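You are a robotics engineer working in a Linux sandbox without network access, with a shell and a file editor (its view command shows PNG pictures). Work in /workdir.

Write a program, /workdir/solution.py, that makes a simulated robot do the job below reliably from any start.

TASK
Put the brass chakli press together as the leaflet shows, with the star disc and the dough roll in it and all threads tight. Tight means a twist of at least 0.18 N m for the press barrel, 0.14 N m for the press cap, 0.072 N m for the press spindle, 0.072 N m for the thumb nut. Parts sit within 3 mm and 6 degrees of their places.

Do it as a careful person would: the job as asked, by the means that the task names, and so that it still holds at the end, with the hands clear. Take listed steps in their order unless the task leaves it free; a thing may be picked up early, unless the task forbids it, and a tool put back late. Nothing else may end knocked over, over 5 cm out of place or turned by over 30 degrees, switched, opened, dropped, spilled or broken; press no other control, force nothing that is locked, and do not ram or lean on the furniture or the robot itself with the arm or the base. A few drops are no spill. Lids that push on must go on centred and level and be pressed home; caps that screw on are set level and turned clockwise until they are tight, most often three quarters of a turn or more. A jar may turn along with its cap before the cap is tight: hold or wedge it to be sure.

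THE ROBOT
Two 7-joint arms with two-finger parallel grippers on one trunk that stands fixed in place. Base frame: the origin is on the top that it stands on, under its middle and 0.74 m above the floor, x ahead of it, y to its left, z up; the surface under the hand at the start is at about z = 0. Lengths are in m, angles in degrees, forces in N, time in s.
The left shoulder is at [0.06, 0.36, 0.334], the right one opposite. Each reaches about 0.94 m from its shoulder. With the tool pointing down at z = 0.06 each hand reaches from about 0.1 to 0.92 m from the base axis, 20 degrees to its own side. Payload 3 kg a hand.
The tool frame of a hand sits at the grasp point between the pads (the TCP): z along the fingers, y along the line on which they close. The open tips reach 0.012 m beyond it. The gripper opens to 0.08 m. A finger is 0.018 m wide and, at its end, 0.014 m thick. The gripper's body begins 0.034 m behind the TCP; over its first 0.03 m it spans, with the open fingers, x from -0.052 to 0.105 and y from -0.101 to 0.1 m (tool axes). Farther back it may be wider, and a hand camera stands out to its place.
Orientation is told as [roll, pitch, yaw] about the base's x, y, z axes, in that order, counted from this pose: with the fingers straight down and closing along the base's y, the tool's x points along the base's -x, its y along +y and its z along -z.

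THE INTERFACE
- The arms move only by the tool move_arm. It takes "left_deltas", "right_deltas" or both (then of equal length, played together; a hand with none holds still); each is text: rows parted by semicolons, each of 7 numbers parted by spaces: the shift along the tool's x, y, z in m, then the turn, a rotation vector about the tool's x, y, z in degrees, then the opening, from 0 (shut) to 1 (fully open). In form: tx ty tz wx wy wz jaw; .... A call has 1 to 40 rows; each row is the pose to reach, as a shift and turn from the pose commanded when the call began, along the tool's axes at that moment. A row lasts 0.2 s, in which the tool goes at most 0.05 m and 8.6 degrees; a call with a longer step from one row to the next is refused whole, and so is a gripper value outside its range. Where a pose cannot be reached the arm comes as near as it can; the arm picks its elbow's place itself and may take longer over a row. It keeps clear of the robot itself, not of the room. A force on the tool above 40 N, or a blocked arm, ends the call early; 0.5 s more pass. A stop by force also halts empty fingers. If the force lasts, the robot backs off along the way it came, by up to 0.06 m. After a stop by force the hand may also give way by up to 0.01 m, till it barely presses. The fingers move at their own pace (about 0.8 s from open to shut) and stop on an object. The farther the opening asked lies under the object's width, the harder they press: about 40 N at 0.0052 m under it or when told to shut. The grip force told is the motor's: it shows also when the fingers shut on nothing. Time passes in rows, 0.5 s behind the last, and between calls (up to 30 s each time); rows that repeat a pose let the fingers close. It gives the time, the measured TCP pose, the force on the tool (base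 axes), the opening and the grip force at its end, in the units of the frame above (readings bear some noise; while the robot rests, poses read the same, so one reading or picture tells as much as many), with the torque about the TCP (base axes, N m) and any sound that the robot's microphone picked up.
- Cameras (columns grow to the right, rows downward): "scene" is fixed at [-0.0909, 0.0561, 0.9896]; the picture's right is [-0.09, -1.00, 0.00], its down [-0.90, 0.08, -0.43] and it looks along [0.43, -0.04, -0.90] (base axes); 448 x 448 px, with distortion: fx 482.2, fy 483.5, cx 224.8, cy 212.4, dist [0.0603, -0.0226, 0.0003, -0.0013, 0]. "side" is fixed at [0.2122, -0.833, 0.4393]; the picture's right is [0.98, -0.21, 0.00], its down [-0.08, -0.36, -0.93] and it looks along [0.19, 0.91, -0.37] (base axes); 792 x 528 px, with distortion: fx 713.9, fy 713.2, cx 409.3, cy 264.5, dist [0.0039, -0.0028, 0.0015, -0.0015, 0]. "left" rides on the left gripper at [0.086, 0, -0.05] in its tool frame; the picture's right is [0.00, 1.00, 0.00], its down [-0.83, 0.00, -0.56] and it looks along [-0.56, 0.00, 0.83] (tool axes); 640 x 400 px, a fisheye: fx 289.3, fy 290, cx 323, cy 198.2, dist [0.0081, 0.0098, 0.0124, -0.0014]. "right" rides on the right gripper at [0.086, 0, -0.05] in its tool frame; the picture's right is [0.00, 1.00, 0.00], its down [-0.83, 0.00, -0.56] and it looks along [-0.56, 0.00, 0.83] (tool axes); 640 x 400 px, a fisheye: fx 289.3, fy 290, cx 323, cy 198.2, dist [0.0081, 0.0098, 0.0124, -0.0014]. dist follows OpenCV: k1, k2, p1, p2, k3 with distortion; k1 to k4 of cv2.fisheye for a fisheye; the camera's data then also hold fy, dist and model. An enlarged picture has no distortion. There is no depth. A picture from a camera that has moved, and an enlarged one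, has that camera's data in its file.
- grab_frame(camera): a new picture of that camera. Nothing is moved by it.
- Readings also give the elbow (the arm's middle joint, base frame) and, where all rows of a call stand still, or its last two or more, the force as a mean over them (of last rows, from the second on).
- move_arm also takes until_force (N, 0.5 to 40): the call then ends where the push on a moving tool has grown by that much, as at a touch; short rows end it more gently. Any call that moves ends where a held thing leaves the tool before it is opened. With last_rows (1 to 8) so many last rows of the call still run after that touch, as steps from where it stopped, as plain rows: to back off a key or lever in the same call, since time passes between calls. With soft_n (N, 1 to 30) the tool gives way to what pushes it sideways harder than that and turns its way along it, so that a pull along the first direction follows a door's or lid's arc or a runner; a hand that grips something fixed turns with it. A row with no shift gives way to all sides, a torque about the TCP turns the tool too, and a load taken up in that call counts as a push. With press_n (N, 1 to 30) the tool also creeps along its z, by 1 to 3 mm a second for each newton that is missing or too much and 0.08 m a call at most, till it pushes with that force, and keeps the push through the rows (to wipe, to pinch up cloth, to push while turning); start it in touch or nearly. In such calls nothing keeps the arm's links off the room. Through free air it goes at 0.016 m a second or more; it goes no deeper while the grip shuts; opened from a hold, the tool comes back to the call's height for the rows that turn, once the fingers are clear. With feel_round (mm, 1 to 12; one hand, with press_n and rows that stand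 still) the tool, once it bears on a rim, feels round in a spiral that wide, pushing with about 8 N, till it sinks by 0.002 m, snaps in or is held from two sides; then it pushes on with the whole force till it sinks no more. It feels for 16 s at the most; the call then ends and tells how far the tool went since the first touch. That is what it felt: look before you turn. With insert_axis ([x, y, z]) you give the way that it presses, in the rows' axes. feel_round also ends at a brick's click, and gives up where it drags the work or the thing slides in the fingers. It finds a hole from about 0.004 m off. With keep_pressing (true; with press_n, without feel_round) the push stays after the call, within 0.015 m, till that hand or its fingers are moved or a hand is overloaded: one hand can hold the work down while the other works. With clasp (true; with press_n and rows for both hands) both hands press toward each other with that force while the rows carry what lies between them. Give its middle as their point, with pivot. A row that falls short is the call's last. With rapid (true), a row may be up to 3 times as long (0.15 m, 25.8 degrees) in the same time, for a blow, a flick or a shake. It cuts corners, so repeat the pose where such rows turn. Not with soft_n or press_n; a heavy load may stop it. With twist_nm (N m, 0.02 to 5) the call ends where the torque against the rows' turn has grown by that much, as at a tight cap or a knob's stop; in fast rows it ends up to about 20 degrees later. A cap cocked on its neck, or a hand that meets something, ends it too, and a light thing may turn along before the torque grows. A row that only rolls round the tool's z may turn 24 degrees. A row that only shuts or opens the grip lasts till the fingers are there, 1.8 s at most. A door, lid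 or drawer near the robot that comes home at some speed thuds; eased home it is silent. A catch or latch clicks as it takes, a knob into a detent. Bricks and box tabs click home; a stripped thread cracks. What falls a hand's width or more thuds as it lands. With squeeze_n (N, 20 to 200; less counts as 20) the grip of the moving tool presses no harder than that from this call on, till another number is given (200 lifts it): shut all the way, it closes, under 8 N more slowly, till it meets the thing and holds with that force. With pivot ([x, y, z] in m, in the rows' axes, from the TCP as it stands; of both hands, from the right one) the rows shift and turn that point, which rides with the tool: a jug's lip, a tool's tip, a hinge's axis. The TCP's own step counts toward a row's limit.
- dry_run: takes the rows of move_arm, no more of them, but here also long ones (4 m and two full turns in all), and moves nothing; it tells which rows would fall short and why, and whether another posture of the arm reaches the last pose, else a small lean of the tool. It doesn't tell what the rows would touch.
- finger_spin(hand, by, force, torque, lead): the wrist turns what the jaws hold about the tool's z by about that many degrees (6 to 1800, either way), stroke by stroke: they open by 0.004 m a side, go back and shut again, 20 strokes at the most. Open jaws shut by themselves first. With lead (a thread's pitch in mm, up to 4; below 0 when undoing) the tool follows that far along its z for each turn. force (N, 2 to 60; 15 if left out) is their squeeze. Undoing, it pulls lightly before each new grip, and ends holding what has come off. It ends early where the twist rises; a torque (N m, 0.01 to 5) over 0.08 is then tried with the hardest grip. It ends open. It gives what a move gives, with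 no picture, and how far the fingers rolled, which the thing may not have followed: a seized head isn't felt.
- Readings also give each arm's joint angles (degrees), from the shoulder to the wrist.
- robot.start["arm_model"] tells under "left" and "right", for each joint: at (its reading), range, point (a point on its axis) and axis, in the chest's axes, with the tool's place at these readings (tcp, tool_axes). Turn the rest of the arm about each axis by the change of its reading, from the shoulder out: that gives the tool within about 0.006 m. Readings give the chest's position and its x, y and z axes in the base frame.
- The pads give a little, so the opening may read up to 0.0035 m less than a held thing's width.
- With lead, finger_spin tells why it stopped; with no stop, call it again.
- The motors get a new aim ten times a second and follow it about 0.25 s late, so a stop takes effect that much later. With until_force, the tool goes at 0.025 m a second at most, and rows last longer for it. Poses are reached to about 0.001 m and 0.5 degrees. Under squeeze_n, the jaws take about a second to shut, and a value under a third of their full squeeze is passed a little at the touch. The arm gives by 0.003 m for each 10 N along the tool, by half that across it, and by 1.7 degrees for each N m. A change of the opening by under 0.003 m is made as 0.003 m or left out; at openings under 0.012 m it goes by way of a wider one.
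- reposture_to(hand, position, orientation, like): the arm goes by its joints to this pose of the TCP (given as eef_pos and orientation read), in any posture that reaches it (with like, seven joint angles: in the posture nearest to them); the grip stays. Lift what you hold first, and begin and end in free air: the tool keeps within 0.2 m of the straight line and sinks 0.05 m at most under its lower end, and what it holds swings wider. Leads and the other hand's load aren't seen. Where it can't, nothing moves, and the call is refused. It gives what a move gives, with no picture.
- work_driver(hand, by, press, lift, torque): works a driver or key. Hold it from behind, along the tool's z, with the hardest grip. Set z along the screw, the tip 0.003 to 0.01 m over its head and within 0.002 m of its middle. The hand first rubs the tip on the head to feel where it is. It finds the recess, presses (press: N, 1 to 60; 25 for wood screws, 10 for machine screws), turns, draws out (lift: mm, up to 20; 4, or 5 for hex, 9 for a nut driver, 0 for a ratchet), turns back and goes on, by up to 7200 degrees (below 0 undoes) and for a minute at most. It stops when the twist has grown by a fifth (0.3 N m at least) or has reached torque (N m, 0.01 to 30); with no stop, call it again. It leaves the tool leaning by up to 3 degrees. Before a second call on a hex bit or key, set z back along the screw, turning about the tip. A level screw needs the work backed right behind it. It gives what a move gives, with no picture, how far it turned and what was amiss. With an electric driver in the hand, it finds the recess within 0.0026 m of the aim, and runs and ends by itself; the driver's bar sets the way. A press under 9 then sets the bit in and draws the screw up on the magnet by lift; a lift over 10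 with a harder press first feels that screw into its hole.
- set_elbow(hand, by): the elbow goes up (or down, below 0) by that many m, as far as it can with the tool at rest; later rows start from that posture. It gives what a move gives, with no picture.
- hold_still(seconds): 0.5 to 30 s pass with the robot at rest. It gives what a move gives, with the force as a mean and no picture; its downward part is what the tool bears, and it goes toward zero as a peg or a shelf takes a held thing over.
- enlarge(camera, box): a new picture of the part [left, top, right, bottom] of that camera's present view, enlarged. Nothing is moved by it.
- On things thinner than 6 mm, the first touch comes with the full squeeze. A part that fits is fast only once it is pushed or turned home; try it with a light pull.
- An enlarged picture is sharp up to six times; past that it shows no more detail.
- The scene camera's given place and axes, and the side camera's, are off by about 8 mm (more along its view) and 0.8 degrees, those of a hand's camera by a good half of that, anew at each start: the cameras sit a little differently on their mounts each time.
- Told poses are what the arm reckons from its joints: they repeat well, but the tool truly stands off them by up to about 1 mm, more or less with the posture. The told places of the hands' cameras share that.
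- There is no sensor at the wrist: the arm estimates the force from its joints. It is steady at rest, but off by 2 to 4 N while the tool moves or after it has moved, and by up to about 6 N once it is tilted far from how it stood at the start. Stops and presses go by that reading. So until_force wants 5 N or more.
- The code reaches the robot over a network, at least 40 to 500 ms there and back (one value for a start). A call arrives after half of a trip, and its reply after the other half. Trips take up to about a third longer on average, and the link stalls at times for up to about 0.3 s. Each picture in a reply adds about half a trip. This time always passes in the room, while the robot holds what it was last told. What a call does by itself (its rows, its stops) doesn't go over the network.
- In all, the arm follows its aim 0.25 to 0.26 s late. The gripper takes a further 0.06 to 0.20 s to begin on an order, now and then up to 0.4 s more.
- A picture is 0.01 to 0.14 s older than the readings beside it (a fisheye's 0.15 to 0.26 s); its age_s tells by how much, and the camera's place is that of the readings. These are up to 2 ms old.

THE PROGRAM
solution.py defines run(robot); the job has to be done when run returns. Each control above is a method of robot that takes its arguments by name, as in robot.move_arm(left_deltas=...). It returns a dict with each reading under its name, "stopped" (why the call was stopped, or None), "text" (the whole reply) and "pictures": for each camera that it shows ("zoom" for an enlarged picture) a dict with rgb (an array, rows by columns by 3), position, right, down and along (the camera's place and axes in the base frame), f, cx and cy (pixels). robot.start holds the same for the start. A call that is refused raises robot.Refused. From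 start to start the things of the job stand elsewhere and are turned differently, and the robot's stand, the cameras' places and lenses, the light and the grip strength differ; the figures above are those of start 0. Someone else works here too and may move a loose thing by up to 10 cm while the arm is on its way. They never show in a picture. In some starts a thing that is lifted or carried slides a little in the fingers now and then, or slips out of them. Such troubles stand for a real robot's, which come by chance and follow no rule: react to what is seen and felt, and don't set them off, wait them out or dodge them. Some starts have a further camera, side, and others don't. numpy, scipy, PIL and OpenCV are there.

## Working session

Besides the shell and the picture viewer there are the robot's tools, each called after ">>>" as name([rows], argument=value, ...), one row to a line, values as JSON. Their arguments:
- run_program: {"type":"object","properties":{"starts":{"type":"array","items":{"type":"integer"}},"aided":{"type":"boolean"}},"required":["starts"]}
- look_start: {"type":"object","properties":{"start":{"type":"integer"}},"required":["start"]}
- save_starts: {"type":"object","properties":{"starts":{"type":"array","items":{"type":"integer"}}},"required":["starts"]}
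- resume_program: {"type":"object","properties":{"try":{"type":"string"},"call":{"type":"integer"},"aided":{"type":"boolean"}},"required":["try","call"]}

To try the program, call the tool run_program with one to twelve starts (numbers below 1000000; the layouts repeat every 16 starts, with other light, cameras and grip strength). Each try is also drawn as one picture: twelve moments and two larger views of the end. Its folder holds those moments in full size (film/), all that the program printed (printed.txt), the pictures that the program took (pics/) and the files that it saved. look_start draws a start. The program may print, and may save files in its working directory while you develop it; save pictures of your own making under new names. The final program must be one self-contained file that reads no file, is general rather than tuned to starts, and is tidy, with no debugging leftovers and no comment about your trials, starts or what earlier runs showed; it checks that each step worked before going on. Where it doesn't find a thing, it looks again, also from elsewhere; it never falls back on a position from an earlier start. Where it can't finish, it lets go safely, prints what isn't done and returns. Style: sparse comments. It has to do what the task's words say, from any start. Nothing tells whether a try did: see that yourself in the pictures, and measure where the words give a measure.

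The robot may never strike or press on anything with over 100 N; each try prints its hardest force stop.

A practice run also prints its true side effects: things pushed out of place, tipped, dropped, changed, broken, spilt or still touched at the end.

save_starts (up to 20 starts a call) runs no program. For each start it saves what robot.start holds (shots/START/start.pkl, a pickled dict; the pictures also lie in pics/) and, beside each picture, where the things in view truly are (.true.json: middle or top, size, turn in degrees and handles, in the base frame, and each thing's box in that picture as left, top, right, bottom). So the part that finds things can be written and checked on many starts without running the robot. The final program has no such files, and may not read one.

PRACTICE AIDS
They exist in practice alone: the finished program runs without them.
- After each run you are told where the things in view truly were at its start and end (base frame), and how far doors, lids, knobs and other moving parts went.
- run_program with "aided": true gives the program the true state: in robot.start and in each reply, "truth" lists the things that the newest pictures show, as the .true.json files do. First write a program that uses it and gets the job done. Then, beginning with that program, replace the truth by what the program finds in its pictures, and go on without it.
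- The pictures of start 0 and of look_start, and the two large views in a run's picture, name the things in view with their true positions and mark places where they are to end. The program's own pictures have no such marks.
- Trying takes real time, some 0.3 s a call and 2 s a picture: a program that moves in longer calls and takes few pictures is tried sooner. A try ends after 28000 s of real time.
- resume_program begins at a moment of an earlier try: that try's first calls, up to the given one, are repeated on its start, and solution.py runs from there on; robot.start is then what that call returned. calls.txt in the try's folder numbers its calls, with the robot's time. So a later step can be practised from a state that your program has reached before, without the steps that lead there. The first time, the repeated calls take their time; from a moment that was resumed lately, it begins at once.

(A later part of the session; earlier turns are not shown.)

```bash
cd /workdir && ls && ls src dev runs && wc -l src/*.py
```

```text
__pycache__
dev
pics
runs
shots
solution.py
src
start0
dev:
base0.py
dbg.py
dims.py
dims2.py
e1.py
e2.py
e3.py
e4.py
e5.py
e6.py
e7.py
e8.py
ed.py
leaf.png
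lg.sh
m0.png
m1.png
mk.sh
mont.py
montage.py
off.py
offjob.py
sv.py
t1.py
t10.py
t11.py
t12.py
t13.py
t2.py
t3.py
t4.py
t5.py
t6.py
t7.py
t8.py
t9.py
v.png
v1.png

runs:
002_start4
003_start4
004_start12
005_start0
005_start1
005_start5
005_start8
006_start0
006_start1
006_start12
006_start5
006_start8
006_start9
007_start12
008_start12
008_start9
009_start12
010_start12
011_start12
012_start12
013_start12
014_start12
015_start12
016_start12
017_start12

src:
a_geom.py
b_arm.py
c_hand.py
d_shapes.py
e_vision.py
f_find.py
g_motion.py
h_grips.py
i_job.py
   94 src/a_geom.py
  107 src/b_arm.py
  154 src/c_hand.py
  130 src/d_shapes.py
  234 src/e_vision.py
  169 src/f_find.py
  173 src/g_motion.py
  171 src/h_grips.py
  271 src/i_job.py
 1503 total
```

```bash
cd /workdir && cat src/a_geom.py src/b_arm.py src/c_hand.py
```

```text
"""Puts the brass chakli press together with two arms and their wrist cameras."""
import itertools
from dataclasses import dataclass, field, replace

import cv2
import numpy as np
from scipy.spatial.transform import Rotation

MM = 0.001
EX, EY, EZ = np.eye(3)
HANDS = ("left", "right")
TOOL_DOWN = np.diag([-1.0, 1.0, -1.0])


class Trouble(Exception):
    """A step went wrong in a way that a new look and a new attempt may mend."""


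# ---------------------------------------------------------------- geometry

def unit(v):
    v = np.asarray(v, float)
    return v / np.maximum(np.linalg.norm(v, axis=-1, keepdims=True), 1e-12)


def norm(v):
    return np.linalg.norm(v, axis=-1)


def pose(position=(0, 0, 0), axes=np.eye(3)):
    t = np.eye(4)
    t[:3, :3], t[:3, 3] = axes, position
    return t


def turn(axis, degrees):
    return pose(axes=Rotation.from_rotvec(unit(axis) * np.radians(degrees)).as_matrix())


def shift(x=0.0, y=0.0, z=0.0):
    return pose((x, y, z))


def twist(six):
    return pose(six[:3], Rotation.from_rotvec(six[3:]).as_matrix())


def inverse(t):
    return pose(-t[:3, :3].T @ t[:3, 3], t[:3, :3].T)


def apply(t, points):
    return np.asarray(points) @ t[:3, :3].T + t[:3, 3]


def angle(a, b):
    return np.degrees(np.arccos(np.clip(np.sum(unit(a) * unit(b), axis=-1), -1, 1)))


def rotvec(axes):
    return Rotation.from_matrix(axes).as_rotvec()


def frame(position, z, x_hint=EX):
    z = unit(z)
    y = np.cross(z, x_hint)
    y = unit(y if norm(y) > 1e-3 else np.cross(z, EY + 0.3 * EZ))
    return pose(position, np.column_stack([np.cross(y, z), y, z]))


def blend(a, b, share):
    axes = a[:3, :3] @ Rotation.from_rotvec(share * rotvec(a[:3, :3].T @ b[:3, :3])).as_matrix()
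    return pose(a[:3, 3] + share * (b[:3, 3] - a[:3, 3]), axes)


def pointing_down(position, yaw):
    return pose(position) @ turn(EZ, yaw) @ pose(axes=TOOL_DOWN)


def heading(t):
    return np.degrees(np.arctan2(t[1, 0], t[0, 0]))


def lean(t):
    return angle(t[:3, 2], EZ)


def ring_of(count, radius, z=0.0):
    a = np.linspace(0, 2 * np.pi, count, endpoint=False)
    return np.column_stack([radius * np.cos(a), radius * np.sin(a), np.full(count, z)])


def wrap(degrees, period=360.0):
    return (degrees + period / 2) % period - period / 2


# ---------------------------------------------------------------- the arm

class Kinematics:
    """One arm, from the model that the robot tells. Works on stacks of postures (degrees)."""

    def __init__(self, model, chest):
        self.zero = np.array(model["at"])
        self.low, self.high = np.array(model["range"]).T
        self.axes = unit(np.array(model["axis"]) @ chest[:3, :3].T)
        self.points = apply(chest, model["point"])
        tool_axes = Rotation.from_matrix(np.array(model["tool_axes"]).T).as_matrix()
        self.tool = chest @ pose(model["tcp"], tool_axes)
        self.cross = np.array([np.cross(np.eye(3), a) for a in self.axes])
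        self.shoulder = self.points[1]
        self.column = np.array([(*self.shoulder[:2], z, 0.078) for z in np.arange(0.0, 0.36, 0.04)])
        self.easy = np.array([0.0, 0.0, 0.0, 125.0, 0.0, 55.0, -45.0])
        self.weights = np.array([0.5, 0.6, 1.0, 0.3, 1.0, 0.6, 0.15])
        self.link_of, self.centres, self.radii = self._link_balls()

    def _link_balls(self):
        shoulder, upper, elbow, wrist = self.points[1:5]
        forearm = self.axes[4] * np.sign(self.axes[4] @ (wrist - elbow))
        balls = [(0, shoulder + s * self.axes[1], 0.055) for s in (-0.075, 0.075)]
        balls += [(2, shoulder + s * (upper - shoulder), 0.065) for s in (0.4, 0.7, 1.0)]
        balls += [(3, elbow + s * self.axes[3], 0.06) for s in (-0.05, 0.05)]
        balls += [(4, wrist - s * forearm, 0.06) for s in (0.38, 0.3, 0.22)]
        balls += [(4, wrist - s * forearm - d * np.sign(shoulder[1]) * self.axes[5], 0.05)
                  for s in (0.14, 0.07, 0.0) for d in (0.0, 0.07)]
        balls += [(5, apply(self.tool, (0, 0, -z)), 0.05) for z in (0.145, 0.19, 0.24)]
        balls += [(5, (wrist + apply(self.tool, (0, 0, -0.207))) / 2, 0.055)]
        return tuple(np.array(column) for column in zip(*balls))

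    def links(self, q):
        moved, out = np.tile(np.eye(4), (len(q), 1, 1)), []
        for k, a in enumerate(np.radians(q - self.zero).T):
            r = (np.eye(3) + np.sin(a)[:, None, None] * self.cross[k]
                 + (1 - np.cos(a))[:, None, None] * (self.cross[k] @ self.cross[k]))
            step = np.zeros_like(moved)
            step[:, :3, :3], step[:, :3, 3], step[:, 3, 3] = r, self.points[k] - r @ self.points[k], 1
            moved = moved @ step
            out.append(moved)
        return np.stack(out, axis=1)

    def forward(self, q):
        return self.links(np.atleast_2d(q))[:, 6] @ self.tool

    def balls(self, q):
        links = self.links(np.atleast_2d(q))[:, self.link_of]
        return np.einsum("nkij,kj->nki", links[..., :3, :3], self.centres) + links[..., :3, 3]

    def margin(self, q):
        return np.minimum(q - self.low, self.high - q)

    def strain(self, q):
        near_limit = np.maximum(0, 1 - self.margin(q) / 25)
        return np.sum(self.weights * ((q - self.easy) / 90) ** 2 + 4 * near_limit ** 2, axis=-1)

    def solve(self, goals, q, relax=0.0, rounds=12):
        """Damped least squares; with relax the spare freedom is used to ease the posture."""
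        q = np.array(q, float)
        for k in range(rounds + 1):
            links = self.links(q)
            tool = links[:, 6] @ self.tool
            miss = np.hstack([goals[:, :3, 3] - tool[:, :3, 3],
                              0.3 * rotvec(goals[:, :3, :3] @ tool[:, :3, :3].transpose(0, 2, 1))])
            if k == rounds:
                return q, norm(miss) < 0.5 * MM
            axes = np.einsum("nkij,kj->nki", links[..., :3, :3], self.axes)
            points = np.einsum("nkij,kj->nki", links[..., :3, :3], self.points) + links[..., :3, 3]
            jac = np.concatenate([np.cross(axes, tool[:, None, :3, 3] - points), 0.3 * axes], axis=2)
            pull = np.zeros_like(q)
            if np.any(relax) and k < rounds - 5:
                slope = (2 * self.weights * (q - self.easy) / 90 ** 2
                         + 8 / 25 * np.maximum(0, 1 - (self.high - q) / 25)
                         - 8 / 25 * np.maximum(0, 1 - (q - self.low) / 25))
                pull = -np.reshape(relax, (-1, 1)) * np.clip(8 * slope, -0.12, 0.12)
            miss = miss - np.einsum("nki,nk->ni", jac, pull)
            gram = jac.transpose(0, 2, 1) @ jac + 2e-4 * np.eye(6)
            step = pull + (jac @ np.linalg.solve(gram, miss[..., None]))[..., 0]
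            step /= np.maximum(1, np.abs(step).max(axis=1, keepdims=True) / 0.45)
            q = np.clip(q + np.degrees(step), self.low + 1, self.high - 1)

    def postures(self, goals):
        """For each goal several postures (goal, choice, joint) and their strain, inf where it fails."""
        goals = np.asarray(goals)
        toward = goals[:, :3, 3] - 0.15 * goals[:, :3, 2] - self.shoulder
        bearing = np.degrees(np.arctan2(toward[:, 1], toward[:, 0])) * np.sign(self.axes[0, 2])
        kinds = [(0, 0, 0, 0), (-50, -30, 60, 50), (50, -30, -60, -50), (20, 20, -20, 90), (-20, 20, 20, -90),
                 (-25, 45, 45, -45), (25, 45, -45, 45)]
        relax = np.tile([1, 1, 1, 1, 1, 0, 0], len(goals))
        seeds = np.tile(self.easy, (len(goals), len(kinds), 1))
        seeds[:, :, [0, 1, 2, 4]] = kinds
        seeds[:, :, 0] += bearing[:, None]
        seeds, goals = seeds.reshape(-1, 7), np.repeat(goals, len(kinds), axis=0)
        for rounds in (6, 34):
            local = self.forward(seeds)[:, :3, :3].transpose(0, 2, 1) @ goals[:, :3, :3]
            roll = np.degrees(np.arctan2(local[:, 1, 0] - local[:, 0, 1], local[:, 0, 0] + local[:, 1, 1]))
            seeds[:, 6] = self.easy[6] + wrap(seeds[:, 6] + roll * self.roll_sign - self.easy[6])
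            seeds, reached = self.solve(goals, seeds, relax, rounds)
        strain = np.where(reached & (self.margin(seeds).min(axis=1) > 3), self.strain(seeds), np.inf)
        return seeds.reshape(-1, len(kinds), 7), strain.reshape(-1, len(kinds))

    @property
    def roll_sign(self):
        return np.sign(self.axes[6] @ self.tool[:3, 2])


LENS = pose((0.086, 0, -0.05), np.column_stack([EY, unit((-0.8275, 0, -0.5615)), unit((-0.5615, 0, 0.8275))]))
FULL_GAP = 0.08
PARKED = np.array([20.0, -45.0, 0.0, 105.0, 0.0, 120.0, -45.0])


@dataclass
class View:
    """An undistorted picture with the tool's pose; the hand knows how its camera sits."""
    rgb: np.ndarray
    f: float
    centre: np.ndarray
    hand: "Hand"
    tool: np.ndarray
    gap: float
    shades: np.ndarray
    others: list = field(default_factory=list)
    maps: dict = field(default_factory=dict)

    @property
    def camera(self):
        return self.tool @ LENS @ self.hand.mount

    def project(self, points, camera=None):
        local = apply(inverse(self.camera if camera is None else camera), points)
        return self.centre + self.f * local[..., :2] / np.maximum(local[..., 2:], 1e-4)

    def inside(self, pixels, border=0):
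        size = np.array(self.rgb.shape[1::-1])
        return np.all((pixels >= border) & (pixels <= size - 1 - border), axis=-1)

    def from_tool(self):
        back = inverse(self.tool)
        return replace(self, tool=np.eye(4), shades=self.shades[:0], others=[t.moved(back) for t in self.others])


class Hand:
    """One arm with its gripper and camera. All hands share the newest readings."""

    def __init__(self, robot, name, readings):
        self.robot, self.name, self.readings = robot, name, readings
        start = robot.start
        chest = pose(start["chest position"], np.array(start["chest axes"]).T)
        self.arm = Kinematics(start["arm_model"][name], chest)
        self.lens = {key: start["pictures"][name][key] for key in ("f", "cx", "cy")}
        self.picture_size = np.array(start["pictures"][name]["rgb"].shape[1::-1])
        self.side = np.sign(self.arm.shoulder[1])
        self.mount = np.eye(4)
        self.colours = None
        self.opening = min(FULL_GAP, self.gap)
        self.load = None
        self.other = None

    def read(self, key):
        return np.array(self.readings[f"{self.name}_{key}"], float)

    @property
    def tool(self):
        axes = Rotation.from_euler("xyz", self.read("orientation"), degrees=True).as_matrix()
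        return pose(self.read("eef_pos"), axes @ TOOL_DOWN)

    @property
    def joints(self):
        return self.read("joint angles")

    @property
    def gap(self):
        return float(self.read("finger_gap"))

    @property
    def force(self):
        return self.read("contact_force")

    @property
    def roll_torque(self):
        return float(self.read("wrist_torque") @ self.tool[:3, 2])

    def call(self, control, **arguments):
        try:
            reply = getattr(self.robot, control)(**arguments)
        except self.robot.Refused as refusal:
            raise Trouble(f"{control} was refused: {refusal}") from refusal
        if "time" in reply:
            self.readings.update(reply)
        return reply

    def text(self, steps):
        rows = [(*t[:3, 3], *np.degrees(rotvec(t[:3, :3])), self.opening / FULL_GAP) for t in steps]
        return {f"{self.name}_deltas": "; ".join(" ".join(f"{v:.5f}" for v in row) for row in rows)}

    def rows(self, steps, **options):
        """Runs steps given in the tool's own frame; tells why they were stopped, if they were."""
        return self.call("move_arm", **self.text(steps), **options)["stopped"]

    def step(self, change, pace=0.025, spin=7.0, **options):
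        degrees = np.degrees(norm(rotvec(change[:3, :3])))
        count = int(np.clip(np.ceil(max(norm(change[:3, 3]) / pace, degrees / spin)), 1, 40))
        return self.rows([blend(np.eye(4), change, k / count) for k in range(1, count + 1)], **options)

    def move(self, goal, **options):
        return self.step(inverse(self.tool) @ goal, **options)

    def creep(self, goal, force=8.0):
        """Goes straight to the goal, mending its course on the way; tells whether a touch stopped it."""
        for short, pace in ((9 * MM, 5 * MM), (3 * MM, 2 * MM), (0.0, 1.5 * MM)):
            way = goal[:3, 3] - self.tool[:3, 3]
            if short == 0 or norm(way) > short + 2 * MM:
                if self.move(pose(-short * unit(way)) @ goal, pace=pace, spin=2.0, until_force=force):
                    return True
        return False

    def roll(self, degrees, spin=20.0, **options):
        count = int(np.clip(np.ceil(abs(degrees) / spin), 1, 40))
        return self.rows([turn(EZ, degrees * k / count) for k in range(1, count + 1)], **options)

    def rest(self, seconds=0.5):
        self.call("hold_still", seconds=seconds)

    def jaws(self, opening, squeeze=200):
        self.opening = float(np.clip(opening, 0, FULL_GAP))
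        self.rows([np.eye(4)], squeeze_n=squeeze)

    def repose(self, joints):
        """Goes straight by the joints, in parts where the tool would swing wide."""
        tools = self.arm.forward(np.linspace(self.joints, joints, 21))
        places, goal = tools[:, :3, 3], tools[-1]
        astray = norm(places - np.linspace(places[0], places[-1], 21)).max()
        if astray > 0.16 or places[:, 2].min() < places[[0, -1], 2].min() - 0.035:
            self.repose((self.joints + joints) / 2)
            return self.repose(joints)
        angles = Rotation.from_matrix(goal[:3, :3] @ TOOL_DOWN).as_euler("xyz", degrees=True)
        reply = self.call("reposture_to", hand=self.name, position=goal[:3, 3].tolist(),
                          orientation=angles.tolist(), like=np.asarray(joints).tolist())
        if reply["stopped"]:
            raise Trouble(f"the {self.name} arm was stopped: {reply['stopped']}")

    def look(self, points, margin, others=()):
        """Takes an enlarged picture of some points and a margin round them."""
        local = apply(inverse(self.tool @ LENS @ self.mount), np.atleast_2d(points))
        pixels = self.lens["f"] * np.arctan2(norm(local[:, :2]), local[:, 2])[:, None] * unit(local[:, :2])
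        extra = self.lens["f"] * np.arctan2(margin, norm(local))[:, None]
        low, high = (pixels - extra).min(axis=0), (pixels + extra).max(axis=0)
        middle = (low + high) / 2 + (self.lens["cx"], self.lens["cy"])
        half = np.clip((high - low).max() / 2, 45, self.picture_size[1] / 2)
        middle = np.clip(middle, half, self.picture_size - half)
        box = [int(v) for v in (*(middle - half), *(middle + half))]
        shot = self.call("enlarge", camera=self.name, box=box)["pictures"]["zoom"]
        shades = np.vstack([hand.bulk(hand.joints) for hand in (self, self.other)])
        others = [*others, self.load.moved(self.tool)] if self.load else list(others)
        return View(shot["rgb"], shot["f"], np.array([shot["cx"], shot["cy"]]), self, self.tool, self.gap, shades, others)

    def bulk(self, joints):
        return np.vstack([np.column_stack([self.arm.balls(joints)[0], self.arm.radii]), self.arm.column])
```

```bash
cd /workdir && cat src/d_shapes.py src/e_vision.py
```

```text
# ---------------------------------------------------------------- the things

def lathe(*profile, x=0.0, sides=60):
    """A convex turned piece from (radius, height) pairs in mm."""
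    a = np.linspace(0, 2 * np.pi, sides, endpoint=False)
    rings = [np.column_stack([x + r * np.cos(a), r * np.sin(a), np.full(sides, z)]) for r, z in profile]
    return np.vstack(rings) * MM, True


def slab(corners, low, high, rounding=0.0):
    a = np.linspace(0, 2 * np.pi, 24 if rounding else 1, endpoint=False)
    rim = (np.array(corners)[:, None] + rounding * np.column_stack([np.cos(a), np.sin(a)])).reshape(-1, 2)
    rim = cv2.convexHull(rim.astype(np.float32))[:, 0]
    return np.vstack([np.column_stack([rim, np.full(len(rim), z)]) for z in (low, high)]) * MM, False


def oblong(x, y):
    return [(x, y), (-x, y), (-x, -y), (x, -y)]


class Shape:
    """A union of convex pieces. Its origin is the middle of its foot and z is its axis.

    With bright, only so many of the pieces have a colour whose edge can be told.
    """

    def __init__(self, name, pieces, middle, bore=(), tint="brass", turned=True, members=(), bright=None):
        self.name, self.tint, self.turned, self.solids = name, tint, turned, pieces
        self.members, self.bright = (self, *members), bright
        self.pieces = [points for points, _ in pieces]
        self.bore = [points for points, _ in bore]
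        self.points = np.vstack(self.pieces)
        self.middle = np.array(middle) * MM
        self.height = self.points[:, 2].max()
        self.reach = norm(self.points - self.middle).max()
        self.blocks = [((p.max(0) + p.min(0)) / 2, (p.max(0) - p.min(0)) / 2, is_round) for p, is_round in pieces]

    def distance(self, points):
        nearest = np.inf
        for centre, half, is_round in self.blocks:
            d = np.abs(points - centre)
            if is_round:
                d, half = np.stack([np.hypot(d[..., 0], d[..., 1]), d[..., 2]], axis=-1), half[1:]
            d = d - half
            nearest = np.minimum(nearest, norm(np.maximum(d, 0)) + np.minimum(d.max(axis=-1), 0))
        return nearest

    def rests(self):
        """The poses in which it lies still on the plane z = 0, with its middle over the origin."""
        found = []
        tilts = np.arange(0.0, 360.0, 1.0)
        heights = np.array([-apply(turn(EX, t), self.points - self.middle)[:, 2].min() for t in tilts])
        for k, tilt in enumerate(tilts):
            around = heights[np.arange(k - 8, k + 9) % len(tilts)]
            if heights[k] <= around.min() and min(around[0], around[-1]) > heights[k] + 0.05 * MM:
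                if tilt <= 180 or not self.turned:
                    found.append(shift(z=heights[k]) @ turn(EX, tilt) @ pose(-self.middle))
        return found


RING = Shape("ring", [lathe((28.4, 0), (29, 0.6), (29, 13.4), (28.4, 14))], (0, 0, 6),
             bore=[lathe((19, 0)), lathe((19, 3)), lathe((25.5, 13.5))])
RING_FACE = Shape("ring", [lathe((29, 13.4), (28.4, 14))], (0, 0, 6), bore=[lathe((19, 3))], tint="lit",
                  members=[RING])
DISC = Shape("star disc", [lathe((24, 0), (24, 2))], (0, 0, 1))
FULL_RING = Shape("ring", RING.solids, (0, 0, 6), members=[RING, DISC])
SPARE = Shape("spare disc", DISC.solids, (0, 0, 1))
BARREL = Shape("barrel", [lathe((24.6, 0), (25, 8), (25, 82), (24.6, 90))], (0, 0, 45))
DOUGH = Shape("dough roll", [lathe((17.5, 0), (19.5, 2.6), (20.4, 25), (19.5, 47.3), (17.8, 49.6))],
              (0, 0, 25), tint="dough")
PISTON = Shape("piston", [lathe((21.5, 0), (21.5, 2.4), (7, 4)), lathe((7, 4), (7, 31.5), (6, 32.5), sides=36)],
               (0, 0, 8.5))
CAP = Shape("cap", [lathe((29, 0), (29, 13.1), (27.4, 14.7)), lathe((11, 14.7), (11, 27), sides=36)], (0, 0, 11))
SPINDLE_HEAD = [lathe((9, 70), (9, 82), sides=36), lathe((4.96, 82), (4.96, 93.5), sides=24),
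                lathe((2.9, 93.5), (2.9, 101.4), sides=24)]
SPINDLE = Shape("spindle", [lathe((4.9, 0), (4.9, 70), sides=24), *SPINDLE_HEAD], (0, 0, 56))
KNOB_PIECE = lathe((6, 8), (8.3, 13.5), (9, 37), (8.3, 40.5), (6, 43), x=60, sides=36)
CRANK = Shape("crank", [slab([(x, side * y) for side in (-1, 1) for x, y in ((-4.3, 6), (12, 5.6), (62, 2.6))], 0, 8, 5),
                        lathe((9.8, 8), (9.8, 11.8), (8.6, 13), sides=36), KNOB_PIECE], (28, 0, 7),
              turned=False, bright=2)
KNOB = Shape("knob", [KNOB_PIECE], (60, 0, 25), members=[CRANK])
NUT = Shape("thumb nut", [lathe((8, 0), (8, 4.2), sides=36), lathe((11.5, 4.2), (11.5, 12.8), (8.9, 17), sides=36)],
            (0, 0, 9.5))

BOARD = Shape("board", [slab(oblong(100, 95), 0, 8, 15)], (0, 0, 4), tint="white", turned=False)
HOLDER = Shape("holder", [lathe((17, 0), (15, 36))], (0, 0, 18), tint="white")
PEDESTAL = Shape("pedestal", [lathe((14, 0), (14, 14))], (0, 0, 7), tint="white")
LEAFLET = Shape("leaflet", [(np.array([(x, y, z) for y in (-0.21, 0.21)
                                       for x, z in ((0, 0), (0.193, 0), (0.19, 0.265))]), False)],
                (96, 0, 0), tint="white", turned=False)
LEAFLET_SLOPE = unit((-0.265, 0, 0.187))


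def stack(parts, name="press"):
    """One shape for parts that stand on a common axis, given with the heights of their feet."""
    solids = [(points + (0, 0, height), is_round) for shape, height in parts for points, is_round in shape.solids]
    heights = np.concatenate([points[:, 2] for points, _ in solids])
    return Shape(name, solids, (0, 0, (heights.min() + heights.max()) / 2 / MM), members=[shape for shape, _ in parts])


@dataclass(eq=False)
class Thing:
    shape: Shape
    where: np.ndarray
    quality: float = 0.0

    @property
    def middle(self):
        return apply(self.where, self.shape.middle)

    @property
    def points(self):
        return apply(self.where, self.shape.points)

    @property
    def top(self):
        return self.points[:, 2].max()

    def moved(self, change):
        return replace(self, where=change @ self.where)

    def turned(self, axis, degrees):
        return self.moved(pose(self.middle) @ turn(axis, degrees) @ pose(-self.middle))

    def distance(self, points):
        local = apply(inverse(self.where), points)
        d = self.shape.distance(local)
        return np.maximum(d, local @ LEAFLET_SLOPE) if self.shape is LEAFLET else d


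# ---------------------------------------------------------------- seeing

def ramp(x, low, high):
    return np.clip((x - low) / (high - low), 0, 1)


def hues(rgb):
    """Yellowness, which wood and white share and brass exceeds, and depth of colour."""
    red, green, blue = np.moveaxis(np.log(cv2.GaussianBlur(rgb.astype(np.float32), (0, 0), 0.7) + 5), -1, 0)
    return 2 * green - red - blue, red - blue


def learn_colours(hand, views):
    upper = np.vstack([v.rgb[:len(v.rgb) * 3 // 5] for v in views])
    yellow, deep = (h[upper.max(axis=2) > 35] for h in hues(upper))
    bright = upper.min(axis=2)[upper.max(axis=2) > 35]
    white = np.median(deep[bright > np.percentile(bright, 93)])
    hand.colours = np.median(yellow), white, np.percentile(deep[deep > white + 0.3], 70)


def likeness(view, tint):
    """For each pixel, how much it looks like brass, dough, the crank's knob or a white board."""
    if not view.maps:
        plain, white, wood = view.hand.colours
        yellow, deep = hues(view.rgb)
        yellow, glare = yellow - plain, view.rgb[..., :2].min(axis=2) > 247
        brass = np.maximum(ramp(yellow, 0.12, 0.4), ramp(deep - wood, 0.3, 0.6) * ramp(yellow, -0.45, -0.3))
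        brass[glare] = np.maximum(brass[glare], 0.6)
        knob = ramp(-cv2.GaussianBlur(yellow, (0, 0), 1.2), 0.1, 0.22) * ramp(deep - white, 0.25, 0.45)
        glow = view.rgb[..., 1] - view.rgb[..., 2].astype(np.float32)
        maps = {"lit": ramp(glow, 0, np.median(glow[brass > 0.9]) + 1 if brass.max() > 0.9 else 80),
                "brass": brass, "dough": ramp(yellow, 0.08, 0.3), "crank": np.maximum(brass, knob), "knob": knob,
                "white": ramp(deep - white, 0.36, 0.14) * (1 - brass), "deep": ramp(deep - white, 0, 2.55)}
        view.maps.update({key: np.uint8(255 * value) for key, value in maps.items()})
    return view.maps[tint]


def sample(picture, pixels):
    flat = np.clip(pixels, -1e4, 1e4).astype(np.float32).reshape(-1, 2)
    padded = np.zeros((-(-len(flat) // 256) * 256 + 256, 2), np.float32)
    padded[:len(flat)] = flat
    values = cv2.remap(picture, padded.reshape(-1, 256, 2), None, cv2.INTER_LINEAR, borderMode=cv2.BORDER_REPLICATE)
    return values.reshape(len(padded), -1)[:len(flat)].reshape(pixels.shape[:-1] + picture.shape[2:]) / np.float32(255)


def hand_boxes(gap):
    """The fingers and the palm, as boxes (low corner, high corner) in the tool's frame."""
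    boxes = [((-0.034, -0.103, -0.11), (0.034, 0.103, -0.0335))]
    for x, y, z in (((0.0098, (-0.001, 0.0145), (-0.009, 0.0125))), (0.0105, (0.002, 0.021), (-0.02, -0.005)),
                    (0.0115, (0.0, 0.028), (-0.036, -0.018))):
        boxes += [((-x, gap / 2 + y[0], z[0]), (x, gap / 2 + y[1], z[1])),
                  ((-x, -gap / 2 - y[1], z[0]), (x, -gap / 2 - y[0], z[1]))]
    return np.array(boxes)


def pierces(eye, points, boxes):
    rays = points - eye
    slowness = 1 / np.where(np.abs(rays) < 1e-9, 1e-9, rays)
    hit = np.zeros(len(points), bool)
    for low, high in boxes:
        a, b = (low - eye) * slowness, (high - eye) * slowness
        enter, leave = np.minimum(a, b).max(axis=1), np.maximum(a, b).min(axis=1)
        hit |= (enter < leave) & (leave > 0) & (enter < 1)
    return hit


def hidden(view, points):
    """Which points the robot itself hides from a view."""
    eye = view.camera[:3, 3]
    to_tool = inverse(view.tool)
    hit = pierces(apply(to_tool, eye), apply(to_tool, points), hand_boxes(view.gap))
    length = norm(points - eye)
    rays = (points - eye) / length[:, None]
    centres, radii = view.shades[:, :3] - eye, view.shades[:, 3]
    ahead = (centres @ view.camera[:3, 2] > 0) & (norm(centres) > radii)
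    for centre, radius in zip(centres[ahead], radii[ahead]):
        along = rays @ centre
        hit |= (along > 0) & (along < length) & (centre @ centre - along ** 2 < radius ** 2)
    return hit


def hull(points, view, camera):
    pixels = view.project(points, camera)
    order = cv2.convexHull(pixels.astype(np.float32), returnPoints=False)[:, 0]
    order = np.append(order, order[0])
    sides = np.diff(pixels[order], axis=0)
    return points[order], pixels[order][:-1], unit(sides[:, ::-1] * (1, -1)), norm(sides)


def outside(pixels, corners, normals):
    return (pixels @ normals.T - np.sum(corners * normals, axis=1)).max(axis=1)


def masks(view, shape):
    """The silhouettes of the other known things, against which no edge can be told."""
    pieces = [apply(t.where, piece) for t in view.others if t.shape not in shape.members for piece in t.shape.pieces]
    return [hull(piece, view, view.camera)[1:3] for piece in pieces
            if np.all((piece - view.camera[:3, 3]) @ view.camera[:3, 2] > 0.01)
            and view.inside(view.project(piece), -len(view.rgb) // 4).any()]


def outline(shape, where, view, camera, count, covers=()):
    """Points on the visible silhouette of a shape, their pixels and outward normals."""
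    solids = [hull(apply(where, piece), view, camera) for piece in shape.pieces]
    bores = [hull(apply(where, loop), view, camera) for loop in shape.bore]
    spacing = max(sum(h[3].sum() for h in solids) / count, 1.0)
    found = []
    for group, sign in ((solids, 1), (bores, -1)):
        for own in group[:shape.bright]:
            corners, _, normals, lengths = own
            ends = np.cumsum(lengths)
            along = np.arange(min(spacing, ends[-1]) / 2, ends[-1], spacing)
            k = np.searchsorted(ends, along)
            points = corners[k + 1] + ((ends[k] - along) / lengths[k])[:, None] * (corners[k] - corners[k + 1])
            pixels = view.project(points, camera)
            keep = view.inside(pixels, 4)
            for other in group:
                if other is not own:
                    keep &= sign * outside(pixels + 0.3 * sign * normals[k], *other[1:3]) > 0
            found.append(np.hstack([points, pixels, sign * normals[k]])[keep])
    found = np.vstack(found)
    for cover in covers:
        found = found[outside(found[:, 3:5], *cover) > 2]
    found = found[~hidden(view, found[:, :3]) & ((found[:, :3] - camera[:3, 3]) @ camera[:3, 2] > 0.02)]
    return found[:, :3], found[:, 3:5], found[:, 5:]


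def find_edges(view, tint, pixels, normals, reach):
    """Along each normal: how far out the thing's edge lies, in pixels, and how clear it is."""
    stride = max(reach / 10, 0.7)
    width = 3
    offsets = stride * np.arange(-np.ceil(reach / stride) - width + 0.5, np.ceil(reach / stride) + width)
    profile = sample(likeness(view, tint), pixels[:, None] + offsets[:, None] * normals[:, None])
    total = np.pad(np.cumsum(profile, axis=1), ((0, 0), (1, 0)))
    drop = (2 * total[:, width:-width] - total[:, :-2 * width] - total[:, 2 * width:]) / width
    places = offsets[width - 1:-width] + stride / 2
    best = np.argmax(drop * np.exp(-0.4 * (places / reach) ** 2), axis=1)
    rows = np.arange(len(pixels))
    edge, clarity = places[best], ramp(drop[rows, best], 0.15, 0.55)
    if stride < 1.5:
        fine = np.arange(-4, 4.1, 0.5)
        colours = sample(view.rgb, pixels[:, None] + (edge[:, None] + fine)[..., None] * normals[:, None])
        slope = norm(colours[:, 3:] - colours[:, :-3])
        middles = (fine[3:] + fine[:-3]) / 2
        peak = np.argmax(slope * np.exp(-0.5 * (middles / 1.8) ** 2), axis=1)
        near = np.abs(middles - middles[peak][:, None]) < 1.1
        weight = near * np.maximum(slope - 0.5 * slope[rows, peak][:, None], 0) + 1e-9
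        edge = edge + weight @ middles / weight.sum(axis=1)
        clarity = clarity * (0.25 + 0.75 * ramp(slope[rows, peak], 0.015, 0.06))
    return edge, clarity


def fit(thing, views, reaches, slack=(0.03, 30.0), wobble=0.3 * MM, count=120, calibrate=False):
    """Moves a thing till its outline meets the edges in all views.

    slack tells how far it may shift (m) and turn (degrees), in all or for each of the base's axes;
    wobble how far each camera may stand off its told place. With calibrate, the mount moves too.
    """
    shape, where = thing.shape, thing.where
    covers = [masks(view, shape) for view in views]
    sigma = np.concatenate([np.broadcast_to(slack[0], 3), np.radians(np.broadcast_to(slack[1], 3)),
                            np.full(3, 0.008), np.full(3, 0.015), np.full(3 * len(views), wobble)])
    if not calibrate:
        sigma[6:12] = 1e-8
    moved = np.zeros(len(sigma))
    support = seen = 0.0
    for reach in reaches:
        middle = apply(where, shape.middle)
        rows, misses, weights, scales, allowed = [], [], [], [], []
        for k, view in enumerate(views):
            camera = pose(moved[12 + 3 * k:15 + 3 * k]) @ view.camera
            scale = view.f / norm(middle - camera[:3, 3])
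            points, pixels, normals = outline(shape, where, view, camera, count, covers[k])
            if len(points) < 5:
                continue
            span = max(reach * scale, 2.5)
            miss, clarity = find_edges(view, shape.tint, pixels, normals, span)
            local = apply(inverse(camera), points)
            pull = view.f / local[:, 2:] * np.column_stack([normals, -np.sum(normals * local[:, :2], 1) / local[:, 2]])
            world = pull @ camera[:3, :3].T
            row = np.zeros((len(points), len(sigma)))
            push = -world @ camera[:3, :3]
            row[:, :12] = np.hstack([world, np.cross(points - middle, world),
                                     push, np.cross(local, push)])
            row[:, 12 + 3 * k:15 + 3 * k] = -world
            rows.append(row), misses.append(miss), weights.append(clarity)
            scales.append(np.full(len(points), max(0.3 * span, 0.8)))
            allowed.append(np.full(len(points), max(0.5 * span, 0.6 * MM * scale, 1.3)))
        if not rows:
            return Thing(shape, where, 0.0)
        rows, misses, weights, scales = (np.concatenate(part) for part in (rows, misses, weights, scales))
        rows, step = rows * sigma, np.zeros(len(sigma))
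        for tightness in (2.0, 1.0, 0.7):
            agree = 1 / (1 + ((misses - rows @ step) / (tightness * scales)) ** 2) ** 2
            weighted = rows.T * (weights * agree * 40 / count / scales ** 2)
            step = np.linalg.solve(weighted @ rows + np.eye(len(sigma)), weighted @ misses - moved / sigma)
        support = np.sum((weights > 0.2) * (np.abs(misses - rows @ step) < np.concatenate(allowed)))
        seen = len(misses)
        step *= sigma
        moved += step
        where = pose(middle) @ twist(step[:6]) @ pose(-middle) @ where
        if calibrate:
            views[0].hand.mount = views[0].hand.mount @ twist(step[6:12])
    return Thing(shape, where, support / max(seen, 0.3 * count))


COARSE = np.array([9, 7, 5, 4, 3, 2, 1.5]) * MM
FINE = np.array([4, 3, 2, 1.4, 1, 0.7, 0.5, 0.4]) * MM


def open_centre(disc, views):
    """How much of a disc's middle is cut out."""
    a = np.linspace(0, 2 * np.pi, 16, endpoint=False)
    spots = apply(disc.where, [(r * np.cos(b), r * np.sin(b), DISC.height / 2) for r in (2 * MM, 4 * MM) for b in a])
    values = [sample(likeness(v, "brass"), v.project(spots)).mean() for v in views
              if v.inside(v.project(spots)).all() and not hidden(v, spots).any()]
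    return 1 - np.median(values) if values else 0.0


def bead_lead(barrel, views):
    """By how many times the shading is rougher at the barrel's upper end, where the bead belongs."""
    roughness = np.full(2, 0.003)
    for view in views:
        eye = apply(inverse(barrel.where), view.camera[:3, 3])
        around = np.arctan2(eye[1], eye[0]) + np.radians(np.arange(-50, 51, 4))[:, None]
        band = np.arange(10.5, 21, 0.5)
        for end, heights in enumerate((band, 90 - band)):
            spots = np.stack(np.broadcast_arrays(25 * np.cos(around), 25 * np.sin(around), heights), axis=-1) * MM
            shade = sample(cv2.GaussianBlur(view.rgb, (0, 0), 1), view.project(apply(barrel.where, spots)))
            shade = cv2.blur(np.log(shade.sum(axis=-1) + 0.05), (1, 5))
            roughness[end] += np.median(np.abs(shade[:, 4:] - 2 * shade[:, 2:-2] + shade[:, :-4]).mean(axis=1))
    return roughness[1] / roughness[0]
```

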